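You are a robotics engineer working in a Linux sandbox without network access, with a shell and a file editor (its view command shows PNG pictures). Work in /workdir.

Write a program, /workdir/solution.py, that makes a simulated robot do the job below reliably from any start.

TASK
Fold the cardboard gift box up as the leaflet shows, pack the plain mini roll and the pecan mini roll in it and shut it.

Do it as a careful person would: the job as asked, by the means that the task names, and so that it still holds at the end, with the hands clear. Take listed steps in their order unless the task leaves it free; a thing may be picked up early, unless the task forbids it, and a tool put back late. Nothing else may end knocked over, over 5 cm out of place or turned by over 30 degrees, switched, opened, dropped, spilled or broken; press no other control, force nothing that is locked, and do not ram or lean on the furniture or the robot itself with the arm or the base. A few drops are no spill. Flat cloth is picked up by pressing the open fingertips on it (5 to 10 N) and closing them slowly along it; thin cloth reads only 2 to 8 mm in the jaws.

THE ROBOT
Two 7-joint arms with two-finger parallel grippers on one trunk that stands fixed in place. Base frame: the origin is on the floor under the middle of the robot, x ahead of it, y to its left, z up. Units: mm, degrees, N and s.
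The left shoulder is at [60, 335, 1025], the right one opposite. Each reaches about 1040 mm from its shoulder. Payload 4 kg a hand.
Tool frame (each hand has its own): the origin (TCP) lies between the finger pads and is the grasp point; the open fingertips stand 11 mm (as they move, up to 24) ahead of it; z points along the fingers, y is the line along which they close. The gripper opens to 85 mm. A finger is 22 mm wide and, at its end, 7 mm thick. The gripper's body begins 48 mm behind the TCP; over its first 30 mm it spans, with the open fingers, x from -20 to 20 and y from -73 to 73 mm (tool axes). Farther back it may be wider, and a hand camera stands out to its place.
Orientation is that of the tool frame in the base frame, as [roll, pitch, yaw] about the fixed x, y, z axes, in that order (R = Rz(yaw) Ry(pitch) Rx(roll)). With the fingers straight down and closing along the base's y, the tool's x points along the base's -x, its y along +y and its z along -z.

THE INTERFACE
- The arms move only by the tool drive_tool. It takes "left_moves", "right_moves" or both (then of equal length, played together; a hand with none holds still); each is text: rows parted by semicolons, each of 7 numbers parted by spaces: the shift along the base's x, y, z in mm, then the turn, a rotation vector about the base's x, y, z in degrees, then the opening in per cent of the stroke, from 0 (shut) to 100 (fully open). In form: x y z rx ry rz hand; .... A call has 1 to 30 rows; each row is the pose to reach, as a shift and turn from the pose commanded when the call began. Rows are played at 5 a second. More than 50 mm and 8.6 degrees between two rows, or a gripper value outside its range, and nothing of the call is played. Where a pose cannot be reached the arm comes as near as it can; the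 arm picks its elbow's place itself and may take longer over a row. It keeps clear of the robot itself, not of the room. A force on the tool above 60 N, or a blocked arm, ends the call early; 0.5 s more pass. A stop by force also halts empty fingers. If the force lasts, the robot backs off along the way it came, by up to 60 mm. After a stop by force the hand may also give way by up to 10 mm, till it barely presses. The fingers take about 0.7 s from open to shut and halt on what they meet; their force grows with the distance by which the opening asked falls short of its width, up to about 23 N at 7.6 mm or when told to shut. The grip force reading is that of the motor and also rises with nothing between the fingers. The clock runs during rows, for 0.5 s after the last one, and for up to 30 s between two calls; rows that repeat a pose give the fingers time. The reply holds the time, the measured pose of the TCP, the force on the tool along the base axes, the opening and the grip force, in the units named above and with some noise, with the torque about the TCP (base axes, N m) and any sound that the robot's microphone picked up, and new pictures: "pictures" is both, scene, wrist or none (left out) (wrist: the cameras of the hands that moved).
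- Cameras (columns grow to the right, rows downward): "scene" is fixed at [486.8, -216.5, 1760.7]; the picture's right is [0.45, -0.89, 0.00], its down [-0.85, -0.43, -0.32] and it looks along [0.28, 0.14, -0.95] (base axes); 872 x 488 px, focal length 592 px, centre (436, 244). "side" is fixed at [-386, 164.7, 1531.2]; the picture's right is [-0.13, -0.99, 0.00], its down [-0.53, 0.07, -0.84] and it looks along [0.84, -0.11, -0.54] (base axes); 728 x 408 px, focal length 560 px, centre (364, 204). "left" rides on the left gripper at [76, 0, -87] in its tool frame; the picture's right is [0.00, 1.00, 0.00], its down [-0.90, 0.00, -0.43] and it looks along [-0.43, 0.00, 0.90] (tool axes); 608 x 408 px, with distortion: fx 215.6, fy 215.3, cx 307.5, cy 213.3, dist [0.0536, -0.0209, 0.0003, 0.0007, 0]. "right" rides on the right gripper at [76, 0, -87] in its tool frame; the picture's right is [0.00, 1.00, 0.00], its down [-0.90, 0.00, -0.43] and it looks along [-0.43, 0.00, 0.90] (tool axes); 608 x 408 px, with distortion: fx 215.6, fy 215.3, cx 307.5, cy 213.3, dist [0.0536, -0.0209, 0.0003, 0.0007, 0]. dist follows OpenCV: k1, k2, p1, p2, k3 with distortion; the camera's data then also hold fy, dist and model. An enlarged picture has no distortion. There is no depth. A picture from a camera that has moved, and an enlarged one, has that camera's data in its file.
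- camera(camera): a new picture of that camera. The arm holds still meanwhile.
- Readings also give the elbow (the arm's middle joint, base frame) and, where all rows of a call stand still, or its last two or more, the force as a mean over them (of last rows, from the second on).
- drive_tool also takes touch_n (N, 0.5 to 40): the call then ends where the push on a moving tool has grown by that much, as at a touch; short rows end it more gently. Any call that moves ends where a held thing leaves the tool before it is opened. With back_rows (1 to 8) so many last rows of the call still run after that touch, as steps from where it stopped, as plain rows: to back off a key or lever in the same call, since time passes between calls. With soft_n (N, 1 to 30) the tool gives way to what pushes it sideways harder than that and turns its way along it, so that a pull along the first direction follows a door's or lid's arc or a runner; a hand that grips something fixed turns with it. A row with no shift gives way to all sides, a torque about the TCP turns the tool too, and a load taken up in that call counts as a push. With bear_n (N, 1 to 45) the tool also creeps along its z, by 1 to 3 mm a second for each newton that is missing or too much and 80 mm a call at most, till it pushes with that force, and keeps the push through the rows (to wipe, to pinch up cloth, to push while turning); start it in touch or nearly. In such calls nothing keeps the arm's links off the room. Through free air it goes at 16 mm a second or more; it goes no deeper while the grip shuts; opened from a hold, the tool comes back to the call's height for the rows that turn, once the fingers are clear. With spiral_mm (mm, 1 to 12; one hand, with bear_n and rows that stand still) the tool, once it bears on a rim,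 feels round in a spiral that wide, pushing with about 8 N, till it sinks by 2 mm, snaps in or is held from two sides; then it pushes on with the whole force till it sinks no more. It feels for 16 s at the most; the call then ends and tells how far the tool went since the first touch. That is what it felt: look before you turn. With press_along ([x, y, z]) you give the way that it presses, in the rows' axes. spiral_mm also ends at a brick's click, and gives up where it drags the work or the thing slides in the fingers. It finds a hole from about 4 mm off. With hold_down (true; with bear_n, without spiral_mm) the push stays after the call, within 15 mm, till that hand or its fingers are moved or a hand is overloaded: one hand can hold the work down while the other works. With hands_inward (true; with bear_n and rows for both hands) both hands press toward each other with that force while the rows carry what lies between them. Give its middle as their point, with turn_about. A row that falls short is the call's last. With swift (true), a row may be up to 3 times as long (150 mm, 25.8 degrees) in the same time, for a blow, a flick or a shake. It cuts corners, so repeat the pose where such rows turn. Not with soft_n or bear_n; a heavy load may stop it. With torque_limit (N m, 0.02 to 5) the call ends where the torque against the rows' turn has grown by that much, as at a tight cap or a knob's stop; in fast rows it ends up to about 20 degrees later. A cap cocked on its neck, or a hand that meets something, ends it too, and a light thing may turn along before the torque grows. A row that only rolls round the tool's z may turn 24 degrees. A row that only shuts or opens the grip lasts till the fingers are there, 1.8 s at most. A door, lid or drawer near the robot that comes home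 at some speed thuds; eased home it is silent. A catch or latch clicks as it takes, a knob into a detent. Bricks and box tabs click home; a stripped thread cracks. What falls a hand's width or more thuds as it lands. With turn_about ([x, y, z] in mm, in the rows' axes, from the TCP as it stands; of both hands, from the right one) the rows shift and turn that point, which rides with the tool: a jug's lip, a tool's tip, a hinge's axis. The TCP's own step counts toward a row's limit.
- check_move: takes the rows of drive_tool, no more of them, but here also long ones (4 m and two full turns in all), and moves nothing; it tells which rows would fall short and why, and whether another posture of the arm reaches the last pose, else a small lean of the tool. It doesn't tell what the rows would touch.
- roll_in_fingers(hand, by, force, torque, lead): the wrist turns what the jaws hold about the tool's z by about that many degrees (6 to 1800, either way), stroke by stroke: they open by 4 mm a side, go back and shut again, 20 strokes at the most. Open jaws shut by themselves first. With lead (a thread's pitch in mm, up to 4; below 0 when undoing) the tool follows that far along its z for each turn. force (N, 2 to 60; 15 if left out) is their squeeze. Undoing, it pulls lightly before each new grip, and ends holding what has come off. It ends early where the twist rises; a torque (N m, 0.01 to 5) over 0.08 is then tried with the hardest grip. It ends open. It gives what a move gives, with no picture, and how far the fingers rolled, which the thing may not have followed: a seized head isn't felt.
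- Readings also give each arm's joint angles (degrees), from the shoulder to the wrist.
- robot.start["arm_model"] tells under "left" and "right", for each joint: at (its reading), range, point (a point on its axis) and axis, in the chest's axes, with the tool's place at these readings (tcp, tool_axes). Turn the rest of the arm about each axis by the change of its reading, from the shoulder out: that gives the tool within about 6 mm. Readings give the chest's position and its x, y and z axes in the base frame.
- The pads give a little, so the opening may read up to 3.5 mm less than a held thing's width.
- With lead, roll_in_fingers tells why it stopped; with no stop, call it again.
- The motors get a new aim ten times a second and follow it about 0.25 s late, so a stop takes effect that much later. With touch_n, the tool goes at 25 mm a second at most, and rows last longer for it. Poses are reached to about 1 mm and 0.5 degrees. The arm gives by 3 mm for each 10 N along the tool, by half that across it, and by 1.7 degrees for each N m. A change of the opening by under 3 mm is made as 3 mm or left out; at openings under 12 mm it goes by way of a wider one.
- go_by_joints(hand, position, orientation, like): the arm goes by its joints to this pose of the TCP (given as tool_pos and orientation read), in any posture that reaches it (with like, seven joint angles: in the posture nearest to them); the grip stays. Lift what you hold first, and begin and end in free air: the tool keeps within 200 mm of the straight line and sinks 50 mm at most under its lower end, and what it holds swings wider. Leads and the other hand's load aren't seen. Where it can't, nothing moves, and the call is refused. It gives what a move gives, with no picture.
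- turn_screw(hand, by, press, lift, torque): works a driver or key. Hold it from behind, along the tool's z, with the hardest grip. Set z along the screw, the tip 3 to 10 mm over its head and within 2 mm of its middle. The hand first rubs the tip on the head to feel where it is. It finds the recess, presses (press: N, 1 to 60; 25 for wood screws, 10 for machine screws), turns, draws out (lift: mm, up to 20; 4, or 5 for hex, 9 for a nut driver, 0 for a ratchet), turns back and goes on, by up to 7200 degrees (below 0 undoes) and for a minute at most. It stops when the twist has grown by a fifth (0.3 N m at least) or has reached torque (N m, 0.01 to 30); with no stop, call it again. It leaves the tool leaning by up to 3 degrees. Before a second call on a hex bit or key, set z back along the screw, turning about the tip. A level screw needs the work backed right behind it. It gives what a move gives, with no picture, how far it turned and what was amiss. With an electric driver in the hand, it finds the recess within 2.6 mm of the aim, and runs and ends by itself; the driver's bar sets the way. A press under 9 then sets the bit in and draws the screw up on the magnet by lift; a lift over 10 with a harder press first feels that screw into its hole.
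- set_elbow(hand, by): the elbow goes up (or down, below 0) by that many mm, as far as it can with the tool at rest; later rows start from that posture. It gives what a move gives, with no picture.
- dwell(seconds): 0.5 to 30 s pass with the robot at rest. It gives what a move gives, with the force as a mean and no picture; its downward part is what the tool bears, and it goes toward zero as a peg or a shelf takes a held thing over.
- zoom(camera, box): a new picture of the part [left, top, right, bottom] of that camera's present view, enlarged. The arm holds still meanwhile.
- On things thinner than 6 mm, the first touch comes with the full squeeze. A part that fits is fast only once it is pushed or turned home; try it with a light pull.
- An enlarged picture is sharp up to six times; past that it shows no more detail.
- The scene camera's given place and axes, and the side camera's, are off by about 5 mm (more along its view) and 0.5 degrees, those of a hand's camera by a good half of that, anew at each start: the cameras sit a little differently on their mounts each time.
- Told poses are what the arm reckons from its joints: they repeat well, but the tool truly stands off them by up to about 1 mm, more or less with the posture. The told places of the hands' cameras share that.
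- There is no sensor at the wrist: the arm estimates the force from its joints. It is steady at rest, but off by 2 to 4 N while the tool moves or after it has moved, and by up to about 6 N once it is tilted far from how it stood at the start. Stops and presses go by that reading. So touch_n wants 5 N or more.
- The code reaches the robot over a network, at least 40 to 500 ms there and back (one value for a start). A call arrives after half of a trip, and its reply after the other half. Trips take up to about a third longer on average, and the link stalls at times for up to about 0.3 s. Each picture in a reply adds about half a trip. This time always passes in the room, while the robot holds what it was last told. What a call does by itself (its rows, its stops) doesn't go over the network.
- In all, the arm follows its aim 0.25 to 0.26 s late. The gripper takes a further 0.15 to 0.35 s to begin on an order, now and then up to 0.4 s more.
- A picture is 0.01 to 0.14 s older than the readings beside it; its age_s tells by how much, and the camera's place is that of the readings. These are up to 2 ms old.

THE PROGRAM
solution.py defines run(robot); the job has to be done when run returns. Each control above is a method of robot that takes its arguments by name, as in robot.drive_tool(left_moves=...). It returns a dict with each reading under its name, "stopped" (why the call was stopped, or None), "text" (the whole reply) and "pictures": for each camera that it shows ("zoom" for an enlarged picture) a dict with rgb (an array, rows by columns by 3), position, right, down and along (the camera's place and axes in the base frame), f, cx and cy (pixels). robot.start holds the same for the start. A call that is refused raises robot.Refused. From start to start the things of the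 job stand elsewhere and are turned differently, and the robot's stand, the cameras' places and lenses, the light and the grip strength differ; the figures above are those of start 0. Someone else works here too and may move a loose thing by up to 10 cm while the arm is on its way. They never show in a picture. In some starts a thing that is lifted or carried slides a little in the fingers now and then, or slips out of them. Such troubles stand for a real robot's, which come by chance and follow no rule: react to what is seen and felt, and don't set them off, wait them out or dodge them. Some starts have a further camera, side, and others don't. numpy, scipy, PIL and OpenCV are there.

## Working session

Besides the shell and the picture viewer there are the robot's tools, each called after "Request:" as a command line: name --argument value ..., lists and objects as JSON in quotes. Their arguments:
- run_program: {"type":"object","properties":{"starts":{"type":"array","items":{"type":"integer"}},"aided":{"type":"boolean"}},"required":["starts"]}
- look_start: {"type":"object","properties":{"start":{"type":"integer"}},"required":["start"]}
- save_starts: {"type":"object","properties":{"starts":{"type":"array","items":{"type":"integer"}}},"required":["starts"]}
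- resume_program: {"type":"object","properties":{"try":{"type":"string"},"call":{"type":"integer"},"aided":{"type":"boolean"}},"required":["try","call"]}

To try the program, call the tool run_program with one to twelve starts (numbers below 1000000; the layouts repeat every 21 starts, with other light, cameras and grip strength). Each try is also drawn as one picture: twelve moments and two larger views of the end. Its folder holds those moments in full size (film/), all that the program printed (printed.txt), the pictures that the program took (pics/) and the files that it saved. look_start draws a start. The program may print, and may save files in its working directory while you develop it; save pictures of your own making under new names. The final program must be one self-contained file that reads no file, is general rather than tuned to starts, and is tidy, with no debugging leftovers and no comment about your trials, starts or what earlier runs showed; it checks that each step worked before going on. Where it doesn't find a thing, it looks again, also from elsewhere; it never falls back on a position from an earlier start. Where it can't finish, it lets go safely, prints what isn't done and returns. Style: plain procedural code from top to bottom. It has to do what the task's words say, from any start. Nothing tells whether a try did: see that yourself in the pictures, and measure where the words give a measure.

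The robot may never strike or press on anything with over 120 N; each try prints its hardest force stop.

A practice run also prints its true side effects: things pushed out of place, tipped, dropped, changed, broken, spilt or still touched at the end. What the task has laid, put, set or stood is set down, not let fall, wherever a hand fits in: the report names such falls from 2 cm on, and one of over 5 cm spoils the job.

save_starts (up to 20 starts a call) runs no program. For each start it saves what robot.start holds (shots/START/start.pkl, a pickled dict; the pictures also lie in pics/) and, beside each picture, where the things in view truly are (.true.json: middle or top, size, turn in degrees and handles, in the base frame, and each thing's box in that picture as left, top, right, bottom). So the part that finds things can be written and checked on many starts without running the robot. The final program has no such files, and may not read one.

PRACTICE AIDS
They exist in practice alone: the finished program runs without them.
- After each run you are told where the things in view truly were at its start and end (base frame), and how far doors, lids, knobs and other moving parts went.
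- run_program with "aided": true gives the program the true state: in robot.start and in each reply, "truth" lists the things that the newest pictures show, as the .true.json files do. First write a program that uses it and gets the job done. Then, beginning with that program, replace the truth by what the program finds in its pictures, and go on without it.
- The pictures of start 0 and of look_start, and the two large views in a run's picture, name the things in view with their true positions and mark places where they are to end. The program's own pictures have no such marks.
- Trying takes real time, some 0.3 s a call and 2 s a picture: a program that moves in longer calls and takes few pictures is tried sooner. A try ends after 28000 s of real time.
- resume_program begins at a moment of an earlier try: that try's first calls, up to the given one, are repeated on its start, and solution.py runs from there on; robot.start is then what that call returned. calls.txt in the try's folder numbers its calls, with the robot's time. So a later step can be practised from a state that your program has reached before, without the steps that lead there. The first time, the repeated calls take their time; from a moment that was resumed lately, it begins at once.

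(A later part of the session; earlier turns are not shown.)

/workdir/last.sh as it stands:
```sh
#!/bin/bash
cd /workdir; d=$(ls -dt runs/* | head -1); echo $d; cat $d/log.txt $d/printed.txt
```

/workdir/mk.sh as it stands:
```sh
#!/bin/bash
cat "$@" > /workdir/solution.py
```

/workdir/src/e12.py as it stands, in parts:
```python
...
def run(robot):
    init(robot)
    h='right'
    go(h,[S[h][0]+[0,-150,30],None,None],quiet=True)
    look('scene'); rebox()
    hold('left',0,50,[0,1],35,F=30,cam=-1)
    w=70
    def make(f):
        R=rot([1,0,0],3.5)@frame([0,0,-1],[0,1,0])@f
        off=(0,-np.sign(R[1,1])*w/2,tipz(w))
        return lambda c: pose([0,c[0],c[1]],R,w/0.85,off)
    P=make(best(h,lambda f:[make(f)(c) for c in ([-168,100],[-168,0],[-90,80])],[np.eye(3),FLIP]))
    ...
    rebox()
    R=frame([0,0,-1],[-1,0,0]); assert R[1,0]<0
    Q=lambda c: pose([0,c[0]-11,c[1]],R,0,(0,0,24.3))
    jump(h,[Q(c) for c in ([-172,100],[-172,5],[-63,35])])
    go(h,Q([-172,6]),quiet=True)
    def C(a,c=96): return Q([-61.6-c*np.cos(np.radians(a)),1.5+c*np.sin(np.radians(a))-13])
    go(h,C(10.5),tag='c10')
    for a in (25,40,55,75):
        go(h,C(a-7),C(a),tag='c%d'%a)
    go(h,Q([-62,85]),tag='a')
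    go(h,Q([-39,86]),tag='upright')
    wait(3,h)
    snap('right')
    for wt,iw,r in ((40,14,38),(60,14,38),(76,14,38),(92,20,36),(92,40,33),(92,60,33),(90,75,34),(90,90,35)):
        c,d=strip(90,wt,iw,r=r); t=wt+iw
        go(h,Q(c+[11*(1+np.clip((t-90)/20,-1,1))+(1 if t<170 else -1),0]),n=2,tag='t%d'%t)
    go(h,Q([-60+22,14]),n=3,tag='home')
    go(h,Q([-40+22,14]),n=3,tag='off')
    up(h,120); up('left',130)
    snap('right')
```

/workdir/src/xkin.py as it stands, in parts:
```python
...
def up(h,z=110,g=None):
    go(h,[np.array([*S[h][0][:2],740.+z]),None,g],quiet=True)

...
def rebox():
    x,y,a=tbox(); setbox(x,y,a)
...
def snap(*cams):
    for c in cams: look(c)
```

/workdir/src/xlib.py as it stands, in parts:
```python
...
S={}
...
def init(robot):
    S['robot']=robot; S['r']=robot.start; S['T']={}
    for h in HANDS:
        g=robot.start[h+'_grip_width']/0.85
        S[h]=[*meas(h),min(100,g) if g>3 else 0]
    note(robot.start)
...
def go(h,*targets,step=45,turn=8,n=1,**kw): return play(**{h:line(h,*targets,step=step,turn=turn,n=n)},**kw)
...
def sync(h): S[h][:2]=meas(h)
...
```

```bash
cd /workdir && ./last.sh | sed 's/[LR]BE=86//g'
```

```text
runs/025_start9
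  LOOK  box(453 -202 742 y-28 t0) RFE=86 LFE=86 RS=78 
jump left 11.1s margin 34 reach 610 psi 0 q [ 33.  51.   0.  69. 140. -63. 105.] dq 1 err [ 0.3 -0.1 -0.4] 
hold t=179.5 | l tcp[ 1.1 54.8 28. ] err[ 0.9 -0.6 13.8] F[-5.1  1.8 19.7] w0.0 gf13.4   box(454 -203 741 y-28 t0)   LS=78 RS=78 RFE=85 LFE=86
jump right 2.2s margin 14 reach 383 psi 0 q [ -1.  19.   0. 125.  -6.  34. -22.] dq 1 err [-0.  -0.3  0.9] 
near t=186.0 | r tcp[  -0.  -130.    17.8] err[-0.5 -0.8  1.4] F[-1.  -4.6  4.6] w71.7 gf3.1   box(454 -204 741 y-28 t0)   LFE=86 RFE=85 LS=78 RS=78
bear t=191.3 | r tcp[  -1.1 -105.4   68.4] err[10.1 21.4 -0. ] F[-3.8 -5.5 -0.4] w71.7 gf3.5   box(457 -201 741 y-29 t0) IW=14 WT=26   FW=11 LFE=86 RFE=85 LS=78 RS=78
  waited 3 r [  -1.  -105.1   68.4] [-3.7 -4.9 -0.6] gf 3.1 box(457 -201 741 y-29 t0) IW=14 WT=27   FW=11 LFE=86 RFE=85 LS=78 RS=78
back t=195.8 | r tcp[  -0.4 -127.4   68.9] err[2.  2.3 0.5] F[-0.9  0.4 -2.1] w70.4 gf0.0   box(457 -201 741 y-29 t0)   IW=-2 WT=9 LFE=86 RFE=85 LS=78 RS=78
jump right 4.0s margin 12 reach 376 psi 0 q [  -4.   17.    2.  127.   -1.   36. -113.] dq 2 err [0.3 0.5 0.3] 
c10 t=206.4 | r tcp[  -2.  -173.3   30.5] err[-4.9 -4.5  0.2] F[ -0.4 -13.4   0.3] w0.0 gf12.7   box(458 -201 741 y-30 t0) IW=-1   WT=9 LS=78 RS=78 LFE=86 RFE=85
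c25 t=207.5 | r tcp[  -1.9 -164.6   54.1] err[-4.1 -3.4  0.7] F[-1.9 -9.4  1.3] w0.0 gf13.1   box(458 -200 741 y-30 t0) IW=11   WT=25 LS=78 RS=78 LFE=86 RFE=85
c40 t=208.6 | r tcp[  -1.8 -147.8   75.4] err[-2.3 -0.5  0.9] F[-3.5 -4.4  1.4] w0.0 gf13.4   box(458 -200 741 y-30 t0) IW=14   WT=42 FW=6 LS=78 RS=78 LFE=86 RFE=85
c55 t=209.6 | r tcp[  -1.1 -128.3   91.6] err[-1.3 -0.1  0.2] F[-2.6 -3.5 -0.5] w0.0 gf13.1   box(458 -200 741 y-30 t0) IW=14   WT=51 FW=17 LS=78 RS=78 LFE=86 RFE=85
c75 t=210.7 | r tcp[ -0.9 -98.  106.1] err[-1.  -0.   0.6] F[-1.1 -2.1 -0.6] w0.0 gf12.4   box(458 -200 741 y-30 t0) IW=13   WT=57 FW=37 LFE=86 LS=78 RFE=85 RS=78
a t=211.6 | r tcp[ -0.2 -73.2 109.9] err[-0.2 -0.1  0.6] F[-1.7 -3.3  1.7] w0.0 gf12.7   box(458 -201 741 y-30 t0) IW=12   WT=60 FW=53 LFE=86 RFE=85 LS=78 RS=78
upright t=212.5 | r tcp[ -0.2 -50.  110.9] err[-0.2  0.2  0.6] F[-0.2 -1.6  1.3] w0.0 gf13.2   box(458 -201 741 y-30 t0) IW=9   WT=55 FW=72 LFE=86 RFE=85 LS=78 RS=78
  waited 3 r [ -0.6 -50.3 110.7] [-0.2 -1.6  1.4] gf 13.0 box(458 -201 741 y-30 t0) IW=9   WT=55 FW=72 LFE=86 RFE=85 LS=78 RS=78
  LOOK  box(458 -201 741 y-30 t0) IW=9   WT=55 FW=72 LFE=86 RFE=85 LS=78 RS=78
t54 t=217.5 | r tcp[ -0.5 -37.  104.3] err[-0.2  0.6  0.9] F[-1.4  0.2  1.5] w0.0 gf13.0   box(458 -201 741 y-30 t0) IW=10 WT=58   FW=80 LFE=89 RFE=89 LS=78 RS=78
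t74 t=218.6 | r tcp[ -0.1 -27.   92.5] err[0.2 0.6 2.5] F[-1.9  1.1  4.2] w0.0 gf13.2   box(458 -201 741 y-30 t0) IW=14 WT=65   FW=84 LFE=98 RFE=98 LS=81 RS=81
t90 t=219.6 | r tcp[ -0.2 -17.7  80.6] err[-0.9 -1.2  2.7] F[-1.1 -2.7  4.8] w0.0 gf13.4   box(458 -201 741 y-30 t0) IW=19 WT=66   FW=92 LFE=107 RFE=107 LS=85 RS=85
t112 t=220.7 | r tcp[  1.1 -10.5  73.1] err[ 0.2 -1.8 10.6] F[-2.2 -5.3 19.7] w0.0 gf13.5   box(458 -201 741 y-30 t0) IW=53 WT=48   FW=92 RFE=104 LFE=104 RS=85 LS=85
t132 t=221.8 | r tcp[ -0.1 -16.1  55.2] err[0.5 1.3 1.6] F[-1.2  1.3  1.6] w0.0 gf12.6   box(458 -201 741 y-30 t0) IW=68 WT=64 FW=87   LFE=89 RFE=89 LS=86 RS=86
t152 t=222.8 | r tcp[ -0.2 -23.4  47.7] err[1.2 2.5 1.6] F[-2.7  4.6  2.6] w0.0 gf13.2   box(458 -201 741 y-30 t0) IW=84 WT=63 FW=88   LFE=89 RFE=89 LS=87 RS=87
t165 t=223.9 | r tcp[ -0.2 -30.   44.1] err[1.2 2.5 1.8] F[-1.2  3.7  1.7] w0.0 gf13.0   box(457 -202 741 y-30 t0) IW=94 WT=63 FW=88   LFE=89 RFE=89 LS=87 RS=87
t180 t=225.0 | r tcp[ -0.1 -39.6  41.5] err[1.8 3.5 1.7] F[-2.4  6.6  0.6] w0.0 gf13.1   box(457 -204 741 y-30 t0) IW=105 WT=66 FW=89   LFE=90 RFE=90 LS=88 RS=88
home t=226.3 | r tcp[ -0.3 -45.1  39.7] err[1.6 3.6 1.4] F[-2.2  7.6  1.4] w0.0 gf13.2   box(456 -204 741 y-30 t0) IW=112 WT=68 FW=90  LFE=90  RFE=90 LS=88 RS=88
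off t=227.6 | r tcp[ -0.2 -28.1  39. ] err[0.3 0.8 0.7] F[-0.8  2.1 -0.3] w0.0 gf13.0   box(456 -204 741 y-30 t0) IW=96 WT=60 FW=88   LFE=89 RFE=89 LS=88 RS=88
  LOOK  box(455 -203 742 y-30 t0) IW=58 WT=36 FW=50 RFE=86 LFE=86   RS=78 LS=78
```

```bash
cd /workdir && python3 - <<'EOF'
s=open('/workdir/src/e12.py').read()
s=s.replace("""    go(h,Q([-60+22,14]),n=3,tag='home')
""","""    go(h,Q([-60+22,16]),n=2,tag='home')
    go(h,Q([-61+22,11]),n=2,tag='down')
    go(h,Q([-62+22,6]),n=2,tag='down')
""").replace("tag='c%d'%a","quiet=True").replace("tag='t%d'%t)","tag='t%d'%t,quiet=t<160)")
open('/workdir/src/e12.py','w').write(s)
EOF
./mk.sh src/xlib.py src/xkin.py src/e12.py
```

```text
(no output)
```

Request:
resume_program --try "022_start9" --call 68 --aided true

```text
start 9: the program ran to its end; ended at 233 s after 41 calls; force stops 0; side effects: none; picture: runs/026_start9/film.png
truly, at the start (base frame, mm): cardboard gift box middle [453.0, -201.0, 741.0], turned -28.0 degrees; plain mini roll middle [692.0, -737.0, 767.0], turned 148.0 degrees; cardboard gift box inside top [453.0, -199.0, 743.0], turned -28.0 degrees; pecan mini roll middle [557.0, -652.0, 767.0], turned 148.0 degrees; cardboard gift box left back ear middle [397.0, -74.0, 741.0], turned to 0.0 degrees (shut 90.0, open 0.0); cardboard gift box left lid wing middle [446.0, -5.0, 741.0], turned to 0.0 degrees (shut 90.0, open 0.0); cardboard gift box left side middle [356.0, -150.0, 741.0], turned to 0.0 degrees (shut 90.0, open 0.0); cardboard gift box back wall middle [493.0, -124.0, 741.0], turned to -0.0 degrees (shut 90.0, open 0.0); cardboard gift box lid middle [531.0, -53.0, 741.0], turned to -0.0 degrees (shut 90.0, open 0.0); cardboard gift box lid flap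 middle [566.0, 15.0, 741.0], turned to 0.0 degrees (shut 90.0, open 0.0); cardboard gift box inner wall middle [387.0, -326.0, 741.0], turned to -0.0 degrees (shut 90.0, open 0.0); cardboard gift box left front ear middle [316.0, -227.0, 741.0], turned to -0.0 degrees (shut 90.0, open 0.0); cardboard gift box wall top middle [399.0, -302.0, 741.0], turned to -0.0 degrees (shut 90.0, open 0.0); cardboard gift box right lid wing middle [618.0, -95.0, 741.0], turned to 0.0 degrees (shut 90.0, open 0.0); cardboard gift box front wall middle [412.0, -277.0, 741.0], turned to -0.0 degrees (shut 90.0, open 0.0); cardboard gift box right back ear middle [588.0, -175.0, 741.0], turned to 0.0 degrees (shut 90.0, open 0.0)
truly, at the end (base frame, mm): cardboard gift box middle [455.0, -202.0, 741.0], turned -29.0 degrees; plain mini roll middle [692.0, -737.0, 767.0], turned 148.0 degrees; cardboard gift box inside top [456.0, -201.0, 743.0], turned -29.0 degrees; pecan mini roll middle [557.0, -652.0, 767.0], turned 148.0 degrees; cardboard gift box right front ear middle [478.0, -284.0, 772.0], turned to 85.3 degrees (shut 90.0, open 0.0); cardboard gift box left front ear middle [373.0, -225.0, 772.0], turned to 85.6 degrees (shut 90.0, open 0.0); cardboard gift box left back ear middle [430.0, -119.0, 771.0], turned to 85.6 degrees (shut 90.0, open 0.0); cardboard gift box right back ear middle [539.0, -180.0, 771.0], turned to 85.9 degrees (shut 90.0, open 0.0); cardboard gift box front wall middle [413.0, -277.0, 741.0], turned to -0.0 degrees (shut 90.0, open 0.0); cardboard gift box right side middle [533.0, -245.0, 766.0], turned to 78.1 degrees (shut 90.0, open 0.0); cardboard gift box back wall middle [497.0, -127.0, 742.0], turned to 0.2 degrees (shut 90.0, open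 0.0); cardboard gift box left side middle [377.0, -159.0, 766.0], turned to 78.0 degrees (shut 90.0, open 0.0); cardboard gift box wall top middle [399.0, -302.0, 742.0], turned to 5.2 degrees (shut 90.0, open 0.0); cardboard gift box inner wall middle [386.0, -326.0, 744.0], turned to -1.5 degrees (shut 90.0, open 0.0); cardboard gift box lid middle [536.0, -56.0, 742.0], turned to -0.2 degrees (shut 90.0, open 0.0); cardboard gift box left lid wing middle [453.0, -6.0, 742.0], turned to 0.1 degrees (shut 90.0, open 0.0)
truly, parts that move: cardboard gift box left back ear turns from 90 (shut) to 0 (open) degrees: 0 at the start, 0 to 85.7 on the way, 85.6 at the end; cardboard gift box left lid wing turns from 90 (shut) to 0 (open) degrees: 0 at the start, 0 to 0.1 on the way, 0.1 at the end; cardboard gift box left side turns from 90 (shut) to 0 (open) degrees: 0 at the start, 0 to 78.1 on the way, 78 at the end; cardboard gift box back wall turns from 90 (shut) to 0 (open) degrees: -0 at the start, -0 to 0.3 on the way, 0.2 at the end; cardboard gift box lid turns from 90 (shut) to 0 (open) degrees: -0 at the start, -0.3 to -0 on the way, -0.2 at the end; cardboard gift box lid flap turns from 90 (shut) to 0 (open) degrees: 0 at the start, 0 to 0.2 on the way, 0.2 at the end; cardboard gift box inner wall turns from 90 (shut) to 0 (open) degrees: -0 at the start, -1.6 to -0 on the way, -1.5 at the end; cardboard gift box left front ear turns from 90 (shut) to 0 (open) degrees: -0 at the start, -0 to 85.7 on the way, 85.6 at the end
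```

```bash
cd /workdir && ./last.sh | sed 's/[LR]BE=86//g' | tail -9
```

```text
  waited 3 r [ -0.7 -49.6 110.4] [-1.7  0.1 -0.2] gf 16.7 box(456 -202 741 y-29 t0)   LFE=86 RFE=85 LS=78 RS=78 WT=5 IW=-2
  LOOK  box(456 -202 741 y-29 t0)   LFE=86 RFE=85 LS=78 RS=78 WT=5 IW=-2
t165 t=224.2 | r tcp[ -0.1 -32.8  42.3] err[-0.1  0.  -0. ] F[-1.3  1.  -0.6] w0.0 gf17.6   box(456 -203 741 y-29 t0)   LFE=86 RFE=85 WT=5 LS=78 RS=78 IW=-2
t180 t=225.2 | r tcp[ -0.1 -43.5  40.2] err[-0.1  0.   0.4] F[-2.5  0.9 -1. ] w0.0 gf16.6   box(456 -203 741 y-29 t0)  LFE=86  RFE=85 WT=5 LS=78 RS=78 IW=-2
home t=226.3 | r tcp[ -0.1 -48.8  40.6] err[-0.   0.2  0.3] F[-1.9  0.9 -1.4] w0.0 gf17.1   box(456 -203 741 y-29 t0) LFE=86   RFE=85 WT=5 IW=-2 LS=78 RS=78
down t=227.4 | r tcp[ -0.4 -49.8  35.1] err[-0.3  0.4 -0.2] F[-1.1  1.2 -0.9] w0.0 gf16.7   box(456 -203 741 y-29 t0) LFE=86  RFE=85  WT=5 IW=-2 LS=78 RS=78
down t=228.4 | r tcp[ -0.1 -50.9  30.1] err[-0.1  0.2 -0.2] F[-1.6  0.7 -1.1] w0.0 gf17.2   box(456 -203 741 y-29 t0) LFE=86 RFE=85   WT=5 IW=-2 LS=78 RS=78
off t=229.7 | r tcp[ -0.6 -28.8  38.8] err[-0.4  0.5  0.5] F[-1.4 -0.4 -2.1] w0.0 gf17.0   box(456 -203 741 y-29 t0)   LFE=86 RFE=85 WT=5 LS=78 RS=78 IW=-2
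  LOOK  box(455 -202 741 y-29 t0) RFE=85 LFE=86   RS=78 LS=78 WT=5 IW=-2
```

```bash
cd /workdir && ./last.sh | sed 's/[LR]BE=86//g' | head -12 | tail -8; cat runs/025_start9/calls.txt | tail -12
```

```text
jump right 2.2s margin 14 reach 383 psi 0 q [ -2.  19.   0. 125.  -6.  34. -22.] dq 1 err [-0.1  0.   0.5] 
near t=186.2 | r tcp[  -0.2 -130.1   17.9] err[-0.7 -0.9  1.5] F[-1.9 -3.9  3.5] w71.0 gf2.2   box(454 -203 741 y-28 t0)   LFE=86 RFE=85 LS=78 RS=78
bear t=191.5 | r tcp[  -0.5 -101.8   68.6] err[12.3 24.3  0.2] F[-2.7  0.2 -0.4] w70.4 gf0.0   box(456 -201 741 y-29 t0)   WT=6 IW=-2 LFE=86 RFE=85 LS=78 RS=78
  waited 3 r [  -0.3 -101.9   68.8] [-2.9  0.1 -0.4] gf 0.0 box(456 -202 741 y-29 t0)   WT=6 IW=-2 LFE=86 RFE=85 LS=78 RS=78
back t=196.0 | r tcp[  -0.1 -127.7   69. ] err[-0.1 -1.   0.4] F[-0.7  0.9 -2. ] w70.4 gf0.1   box(456 -202 741 y-29 t0)   IW=-2 WT=6 LFE=86 RFE=85 LS=78 RS=78
jump right 3.9s margin 12 reach 376 psi 0 q [  -5.   17.    2.  127.   -1.   36. -112.] dq 2 err [-0.1  0.1 -0.2] 
c10 t=206.7 | r tcp[  -0.6 -166.5   30. ] err[-0.3  0.7 -0.3] F[-2.4  0.   0.2] w0.0 gf16.8   box(456 -202 741 y-29 t0) IW=-2 WT=5   LS=78 RS=78 LFE=86 RFE=85
a t=211.9 | r tcp[ -0.4 -72.9 109.4] err[-0.3  0.3  0.1] F[-0.3  0.2  0.2] w0.0 gf16.6   box(456 -202 741 y-29 t0)   LFE=86 RFE=85 LS=78 RS=78 WT=5 IW=-2
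96 218.6 s drive_tool
97 219.6 s drive_tool
98 220.7 s drive_tool
99 221.8 s drive_tool
100 222.8 s drive_tool
101 223.9 s drive_tool
102 225.0 s drive_tool
103 226.3 s drive_tool
104 227.6 s drive_tool
105 228.8 s drive_tool
106 230.1 s drive_tool
107 230.2 s camera
```

```bash
cd /workdir && cat > src/e13.py <<'EOF'
def run(robot):
    init(robot)
    h='right'
    rebox()
    v=S['B'][1][:,1]
    p=S[h][0]
    go(h,[p-v*1-[0,0,5],None,None],n=2,tag='down')
    go(h,[p-v*2-[0,0,10],None,None],n=2,tag='down')
    go(h,[p+v*15-[0,0,8],None,None],n=2,tag='off')
    up(h,120); sync('left'); up('left',150)
    snap('right')
EOF
./mk.sh src/xlib.py src/xkin.py src/e13.py
```

```text
(no output)
```

Request:
resume_program --try "025_start9" --call 103 --aided true

```text
start 9: the program ran to its end; ended at 232 s after 6 calls; force stops 0; side effects: none; picture: runs/027_start9/film.png
truly, at the start (base frame, mm): cardboard gift box middle [453.0, -201.0, 741.0], turned -28.0 degrees; plain mini roll middle [692.0, -737.0, 767.0], turned 148.0 degrees; cardboard gift box inside top [453.0, -199.0, 743.0], turned -28.0 degrees; pecan mini roll middle [557.0, -652.0, 767.0], turned 148.0 degrees; cardboard gift box left back ear middle [397.0, -74.0, 741.0], turned to 0.0 degrees (shut 90.0, open 0.0); cardboard gift box left lid wing middle [446.0, -5.0, 741.0], turned to 0.0 degrees (shut 90.0, open 0.0); cardboard gift box left side middle [356.0, -150.0, 741.0], turned to 0.0 degrees (shut 90.0, open 0.0); cardboard gift box back wall middle [493.0, -124.0, 741.0], turned to -0.0 degrees (shut 90.0, open 0.0); cardboard gift box lid middle [531.0, -53.0, 741.0], turned to -0.0 degrees (shut 90.0, open 0.0); cardboard gift box lid flap middle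 [566.0, 15.0, 741.0], turned to 0.0 degrees (shut 90.0, open 0.0); cardboard gift box inner wall middle [387.0, -326.0, 741.0], turned to -0.0 degrees (shut 90.0, open 0.0); cardboard gift box left front ear middle [316.0, -227.0, 741.0], turned to -0.0 degrees (shut 90.0, open 0.0); cardboard gift box wall top middle [399.0, -302.0, 741.0], turned to -0.0 degrees (shut 90.0, open 0.0); cardboard gift box right lid wing middle [618.0, -95.0, 741.0], turned to 0.0 degrees (shut 90.0, open 0.0); cardboard gift box front wall middle [412.0, -277.0, 741.0], turned to -0.0 degrees (shut 90.0, open 0.0); cardboard gift box right back ear middle [588.0, -175.0, 741.0], turned to 0.0 degrees (shut 90.0, open 0.0)
truly, at the end (base frame, mm): cardboard gift box middle [455.0, -203.0, 742.0], turned -30.0 degrees; plain mini roll middle [692.0, -737.0, 767.0], turned 148.0 degrees; cardboard gift box inside top [456.0, -201.0, 743.0], turned -30.0 degrees; pecan mini roll middle [557.0, -652.0, 767.0], turned 148.0 degrees; cardboard gift box wall top middle [426.0, -254.0, 791.0], turned to 81.6 degrees (shut 90.0, open 0.0); cardboard gift box inner wall middle [428.0, -250.0, 767.0], turned to 97.4 degrees (shut 90.0, open 0.0); cardboard gift box front wall middle [424.0, -257.0, 766.0], turned to 89.5 degrees (shut 90.0, open 0.0); cardboard gift box right front ear middle [474.0, -281.0, 767.0], turned to 89.6 degrees (shut 90.0, open 0.0); cardboard gift box left front ear middle [378.0, -226.0, 767.0], turned to 89.6 degrees (shut 90.0, open 0.0); cardboard gift box left back ear middle [435.0, -122.0, 767.0], turned to 85.6 degrees (shut 90.0, open 0.0); cardboard gift box right back ear middle [534.0, -179.0, 767.0], turned to 85.9 degrees (shut 90.0, open 0.0);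 cardboard gift box right side middle [528.0, -245.0, 766.0], turned to 88.8 degrees (shut 90.0, open 0.0); cardboard gift box left side middle [381.0, -161.0, 766.0], turned to 88.8 degrees (shut 90.0, open 0.0); cardboard gift box back wall middle [497.0, -128.0, 742.0], turned to 0.2 degrees (shut 90.0, open 0.0); cardboard gift box lid middle [537.0, -57.0, 742.0], turned to -0.3 degrees (shut 90.0, open 0.0); cardboard gift box left lid wing middle [454.0, -7.0, 742.0], turned to 0.1 degrees (shut 90.0, open 0.0)
truly, parts that move: cardboard gift box left back ear turns from 90 (shut) to 0 (open) degrees: 0 at the start, 0 to 85.7 on the way, 85.6 at the end; cardboard gift box left lid wing turns from 90 (shut) to 0 (open) degrees: 0 at the start, 0 to 0.1 on the way, 0.1 at the end; cardboard gift box left side turns from 90 (shut) to 0 (open) degrees: 0 at the start, 0 to 88.8 on the way, 88.8 at the end; cardboard gift box back wall turns from 90 (shut) to 0 (open) degrees: -0 at the start, -0 to 0.4 on the way, 0.2 at the end; cardboard gift box lid turns from 90 (shut) to 0 (open) degrees: -0 at the start, -0.5 to -0 on the way, -0.3 at the end; cardboard gift box lid flap turns from 90 (shut) to 0 (open) degrees: 0 at the start, 0 to 0.2 on the way, 0.2 at the end; cardboard gift box inner wall turns from 90 (shut) to 0 (open) degrees: -0 at the start, -1.5 to 111.6 on the way, 97.4 at the end; cardboard gift box left front ear turns from 90 (shut) to 0 (open) degrees: -0 at the start, -0 to 106.6 on the way, 89.6 at the end
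```

```bash
cd /workdir && ./last.sh | sed 's/[LR]BE=86//g' | tail -9
```

```text
runs/027_start9
down t=227.4 | r tcp[  0.1 -42.5  37.9] err[1.  0.2 3.2] F[-2.2  7.3  8.8] w0.0 gf12.9   box(456 -204 741 y-30 t0) IW=111 WT=69 FW=90  LFE=90  RFE=90 LS=88 RS=88
down t=228.4 | r tcp[ -0.2 -42.2  36.3] err[1.4 1.4 6.6] F[-4.3  7.5 16.3] w0.0 gf12.8  ['heard: click, click'] box(456 -204 741 y-30 t0) IW=99 WT=82 FW=90  LFE=90  RFE=90 LS=89 RS=89
off t=229.5 | r tcp[ -1.  -31.2  30.5] err[-2.2 -3.3 -1.2] F[-1.9 -0.4 -2.1] w0.0 gf17.6   box(456 -204 741 y-30 t0) IW=97 FW=90 WT=82   LFE=90 RFE=90 LS=89 RS=89
  LOOK  box(455 -203 742 y-30 t0) WT=82 IW=97 FW=90 RFE=90 LFE=90   RS=89 LS=89
```

```bash
cd /workdir; ls; ls src; cat mk.sh last.sh; cat src/xlib.py; cat src/xkin.py
```

```text
last.sh
mk.sh
my
pics
runs
shots
solution.py
src
start0
e1.py
e10.py
e11.py
e12.py
e13.py
e2.py
e3.py
e4.py
e5.py
e6.py
e7.py
e8.py
e9.py
xkin.py
xlib.py
#!/bin/bash
cat "$@" > /workdir/solution.py
#!/bin/bash
cd /workdir; d=$(ls -dt runs/* | head -1); echo $d; cat $d/log.txt $d/printed.txt
import numpy as np, pickle
from scipy.spatial.transform import Rotation as Rot
np.set_printoptions(precision=1,suppress=True,linewidth=200)
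import builtins
LOG=open('log.txt','w')
def print(*a): builtins.print(*a,file=LOG,flush=True)
HANDS=('left','right')
S={}
SH={'left side':'LS','right side':'RS','left front ear':'LFE','right front ear':'RFE','left back ear':'LBE','right back ear':'RBE','front wall':'FW','wall top':'WT','inner wall':'IW','back wall':'BW','lid':'LID','lid flap':'FL','left lid wing':'LW','right lid wing':'RW'}
def unit(v):
    v=np.asarray(v,float); return v/np.linalg.norm(v)
def frame(z,y):
    z=unit(z); y=np.asarray(y,float); y=unit(y-z*(y@z)); return np.column_stack([np.cross(y,z),y,z])
def rot(axis,deg): return Rot.from_rotvec(unit(axis)*np.radians(deg)).as_matrix()
def meas(h):
    r=S['r']; return np.array(r[h+'_tool_pos'],float),Rot.from_euler('xyz',r[h+'_orientation'],degrees=True).as_matrix()
def init(robot):
    S['robot']=robot; S['r']=robot.start; S['T']={}
    for h in HANDS:
        g=robot.start[h+'_grip_width']/0.85
        S[h]=[*meas(h),min(100,g) if g>3 else 0]
    note(robot.start)
def note(r):
    if 'left_tool_pos' in r: S['r']=r
    for t in r.get('truth') or []:
        S['T'][t['name'].replace('cardboard gift box','').strip()]=dict(t,time=r.get('time'))
    return r
def angles(r=None):
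    r=r or S['r']
    out=[]
    for t in r.get('truth') or []:
        n=t['name'].replace('cardboard gift box','').strip()
        if 'now' in t and abs(t['now'])>0.6: out.append('%s=%.0f'%(SH[n],t['now']))
        if n=='': out.insert(0,'box(%d %d %d y%d t%d)'%(*t['centre'],t['yaw'],t['tilt']))
    return ' '.join(out)
def look(cam='scene',tag=''):
    r=note(S['robot'].camera(camera=cam)); print('  LOOK',tag,angles(r)); return r
def interp(a,b,step=45,turn=8,n=1):
    rv=Rot.from_matrix(b[1]@a[1].T).as_rotvec()
    n=int(max(n,np.ceil(np.linalg.norm(b[0]-a[0])/step),np.ceil(np.degrees(np.linalg.norm(rv))/turn)))
    return [[a[0]+(b[0]-a[0])*k/n,Rot.from_rotvec(rv*k/n).as_matrix()@a[1],b[2]] for k in range(1,n+1)]
def rows(h,poses):
    p0,R0,_=S[h]
    return ';'.join(' '.join('%.2f'%x for x in [*(p-p0),*np.degrees(Rot.from_matrix(R@R0.T).as_rotvec()),g]) for p,R,g in poses)
def play(tag='',pictures='none',quiet=False,**kw):
    P={h:list(kw.pop(h)) for h in HANDS if h in kw}
    n=max(len(v) for v in P.values())
    for h in P: P[h]+= [P[h][-1]]*(n-len(P[h]))
    for i in range(0,n,30):
        r=note(S['robot'].drive_tool(**{h+'_moves':rows(h,P[h][i:i+30]) for h in P},pictures=pictures if i+30>=n else 'none',**kw))
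        for h in P:
            old=S[h]; S[h]=list(P[h][i:i+30][-1])
            if r['stopped'] and "on the row's line" in r['stopped']:
                k=int(r['stopped'].split('row ')[1].split()[0].strip(':'))
                seq=[old]+P[h][i:i+30]; m=meas(h)[0]; best=None
                for a,b in zip(seq[:k],seq[1:k+1]):
                    d=b[0]-a[0]; t=np.clip((m-a[0])@d/max(d@d,1e-9),0,1); q=a[0]+t*d
                    if best is None or np.linalg.norm(q-m)<best[0]: best=(np.linalg.norm(q-m),[q,meas(h)[1],b[2]])
                S[h]=best[1]
            elif r['stopped'] or 'bear_n' in kw or 'soft_n' in kw: S[h][:2]=meas(h)
        extra=[l for l in r['text'].split('\n') if not l.startswith(('left_','right_','chest','time','truth','stopped')) and 'joints allow' not in l]
        if not quiet or r['stopped'] or extra:
            print('%s t=%.1f'%(tag,r['time']),*['| %s tcp%s err%s F%s w%.1f gf%.1f'%(h[0],inbox(meas(h)[0]),meas(h)[0]-P[h][i:i+30][-1][0],S['B'][1].T@r[h+'_contact_force'],r[h+'_grip_width'],r[h+'_grip_force']) for h in P],(r['stopped'] or '')[:75],extra or '',angles(r))
        if r['stopped']: break
    return r
def line(h,*targets,step=45,turn=8,n=1):
    a=S[h]; out=[]
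    for b in targets:
        b=[a[i] if b[i] is None else b[i] for i in range(3)]
        out+=interp(a,b,step,turn,n); a=b
    return out
def go(h,*targets,step=45,turn=8,n=1,**kw): return play(**{h:line(h,*targets,step=step,turn=turn,n=n)},**kw)
def setbox(x,y,yaw): S['B']=(np.array([x,y,740.]),rot([0,0,1],yaw))
def inbox(p): return S['B'][1].T@(p-S['B'][0])
def W(p): return S['B'][0]+S['B'][1]@np.asarray(p,float)
def pose(p,R,g,off=(0,0,0)):
    Rw=S['B'][1]@R
    return [W(p)-Rw@np.asarray(off,float),Rw,g]
def tipz(g):
    # how far the fingertips stand ahead of the TCP at an opening of g mm
    return float(np.interp(g,[0,20,40,60,70,85],[24.3,23.9,22.0,18.3,15.8,11.0]))
def sync(h): S[h][:2]=meas(h)
MODEL={'':(0,0),'back wall':(0,61.7),'front wall':(0,-61.6),'left side':(-84,0),'right side':(84,0)}
def tbox():
    T={t['name'].replace('cardboard gift box','').strip():t for t in S['r']['truth']}
    A=[];B=[]
    for n,m in MODEL.items():
        if n in T: A.append(m); B.append(T[n]['pivot' if n else 'centre'][:2])
    A=np.array(A,float);B=np.array(B,float);A0=A-A.mean(0);B0=B-B.mean(0)
    a=np.degrees(np.arctan2((A0[:,0]*B0[:,1]-A0[:,1]*B0[:,0]).sum(),(A0*B0).sum())) if len(A)>2 else T['']['yaw']
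    c=B.mean(0)-rot([0,0,1],a)[:2,:2]@A.mean(0)
    return c[0],c[1],a
def ang(n):
    for t in S['r']['truth']:
        if SH.get(t['name'].replace('cardboard gift box','').strip())==n: return t['now']
def near_flip(h,R):
    F=np.diag([-1.,-1,1])
    return R if (S['B'][1]@R)[:,0]@S[h][1][:,0]>0 else R@F
SIGN={'left':np.array([-1,1,1,1,1,1,1.]),'right':np.array([1,1,-1,1,-1,1,-1.])}
SHO={'left':np.array([60,335.,1025]),'right':np.array([60,-335.,1025])}
LIM=np.array([[-175,175],[-126,126],[-175,175],[2,145],[-175,175],[-117,117],[-175,175.]])
L1,L2,L3=420.8,314.4,309.5
def zyz(M):
    b=np.arccos(np.clip(M[...,2,2],-1,1))
    return np.arctan2(M[...,1,2],M[...,0,2]),b,np.arctan2(M[...,2,1],-M[...,2,0])
def postures(h,P,R,psi):
    """P (N,3), R (N,3,3), psi (K,) -> q (N,K,4,7), elbow (N,K,3), dist (N,)"""
    d=P-L3*R[:,:,2]-SHO[h]; n=np.linalg.norm(d,axis=1); e=d/n[:,None]
    m=np.minimum(n,L1+L2-.5)
    a=(L1**2-L2**2+m**2)/(2*m); r=np.sqrt(np.maximum(L1**2-a**2,1))
    side=np.cross([0,0,1.],e); side/=np.linalg.norm(side,axis=1)[:,None]; up=np.cross(e,side)
    c,s=np.cos(np.radians(psi))[None,:,None],np.sin(np.radians(psi))[None,:,None]
    o=c*up[:,None]+s*side[:,None]
    E=(a[:,None]*e)[:,None]+r[:,None,None]*o
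    z1=E/L1; z2=((m[:,None]*e)[:,None]-E)/L2
    y=np.cross(z1,z2); y/=np.linalg.norm(y,axis=-1)[...,None]
    A=np.stack([np.cross(y,z1),y,z1],-1); B=np.stack([np.cross(y,z2),y,z2],-1)
    q4=np.arccos(np.clip((z1*z2).sum(-1),-1,1))
    q1,q2,q3=zyz(A); q5,q6,q7=zyz(np.swapaxes(B,-1,-2)@(R@np.diag([-1.,-1,1]))[:,None])
    out=[]
    for f in (0,np.pi):
        for g in (0,np.pi):
            out.append(np.stack([q1+f,q2*np.cos(f),q3+f,q4,q5+g,q6*np.cos(g),q7+g],-1))
    q=(np.degrees(np.stack(out,2))*SIGN[h]+180)%360-180
    return q,E+SHO[h],n
def choose(h,path,psi0=0):
    P=np.array([p[0] for p in path]); R=np.array([p[1] for p in path]); psi=np.arange(-80,81,10.)
    q,E,n=postures(h,P,R,psi)
    q=np.degrees(np.unwrap(np.radians(q),axis=0))
    margin=np.minimum(q-LIM[:,0],LIM[:,1]-q).min(axis=(0,3))
    now=np.array(S['r'][h+'_joint angles'])
    cost=np.abs(psi-psi0)[:,None]*.5+10*np.maximum(0,20-margin)+.1*np.abs(q[0]-now).max(-1)+[0,0,20,20]
    k,b=np.unravel_index(cost.argmin(),cost.shape)
    return q[0,k,b],cost[k,b]+5*max(0,n.max()-722),margin[k,b],n.max(),psi[k]
def jump(h,path,tag='jump',psi0=0):
    q,cost,margin,n,psi=choose(h,path,psi0)
    p,R,g=path[0]
    if abs(g-S[h][2])>1: play(**{h:[[S[h][0],S[h][1],g]]},quiet=True)
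    d7=(q[6]-S['r'][h+'_joint angles'][6])*SIGN[h][6]
    if abs(d7)>40:
        k=int(abs(d7)/23)+1
        play(**{h:[[S[h][0],rot(S[h][1][:,2],d7*i/k)@S[h][1],g] for i in range(1,k+1)]},quiet=True)
    t=S['r']['time']
    try:
        r=note(S['robot'].go_by_joints(hand=h,position=[float(x) for x in p],orientation=[float(x) for x in Rot.from_matrix(R).as_euler('xyz',degrees=True)],like=[float(x) for x in q]))
    except S['robot'].Refused as e:
        print('REFUSED',e,'from',np.array(S['r'][h+'_joint angles']).round(),'to',q.round(),'margin',margin)
        go(h,path[0],tag='rows'); return
    S[h]=[p,R,g]
    print(tag,h,'%.1fs'%(r['time']-t),'margin %d reach %d psi %d'%(margin,n,psi),'q',np.array(r[h+'_joint angles']).round(),'dq %.0f'%np.abs(q-r[h+'_joint angles']).max(),'err',meas(h)[0]-p,r['stopped'] or '')
def best(h,make,options):
    sc=[choose(h,make(o))[1] for o in options]
    return options[int(np.argmin(sc))]
def up(h,z=110,g=None):
    go(h,[np.array([*S[h][0][:2],740.+z]),None,g],quiet=True)

FLIP=np.diag([-1.,-1,1])
def rebox():
    x,y,a=tbox(); setbox(x,y,a)
def wait(t,h):
    r=note(S['robot'].dwell(seconds=t)); print('  waited',t,h[0],inbox(meas(h)[0]),S['B'][1].T@r[h+'_contact_force'],'gf',r[h+'_grip_force'],angles())
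def hold(h,u,v,leandir,lean,F=20,z=3,cam=1):
    d=unit([*leandir,0]); zax=-(d*np.sin(np.radians(lean))+np.array([0,0,np.cos(np.radians(lean))]))
    R=frame(zax,np.cross([0,0,1],d))
    if R[2,0]*cam<0: R=R@np.diag([-1.,-1,1])
    off=(-11*cam*(lean>5),0,24.3)
    path=[pose([u,v,110],R,0,off),pose([u,v,z+6],R,0,off),pose([u,v,z-F/2.],R,0,off)]
    jump(h,path)
    go(h,path[1],quiet=True)
    go(h,path[2],step=5,tag='hold')
def snap(*cams):
    for c in cams: look(c)
```

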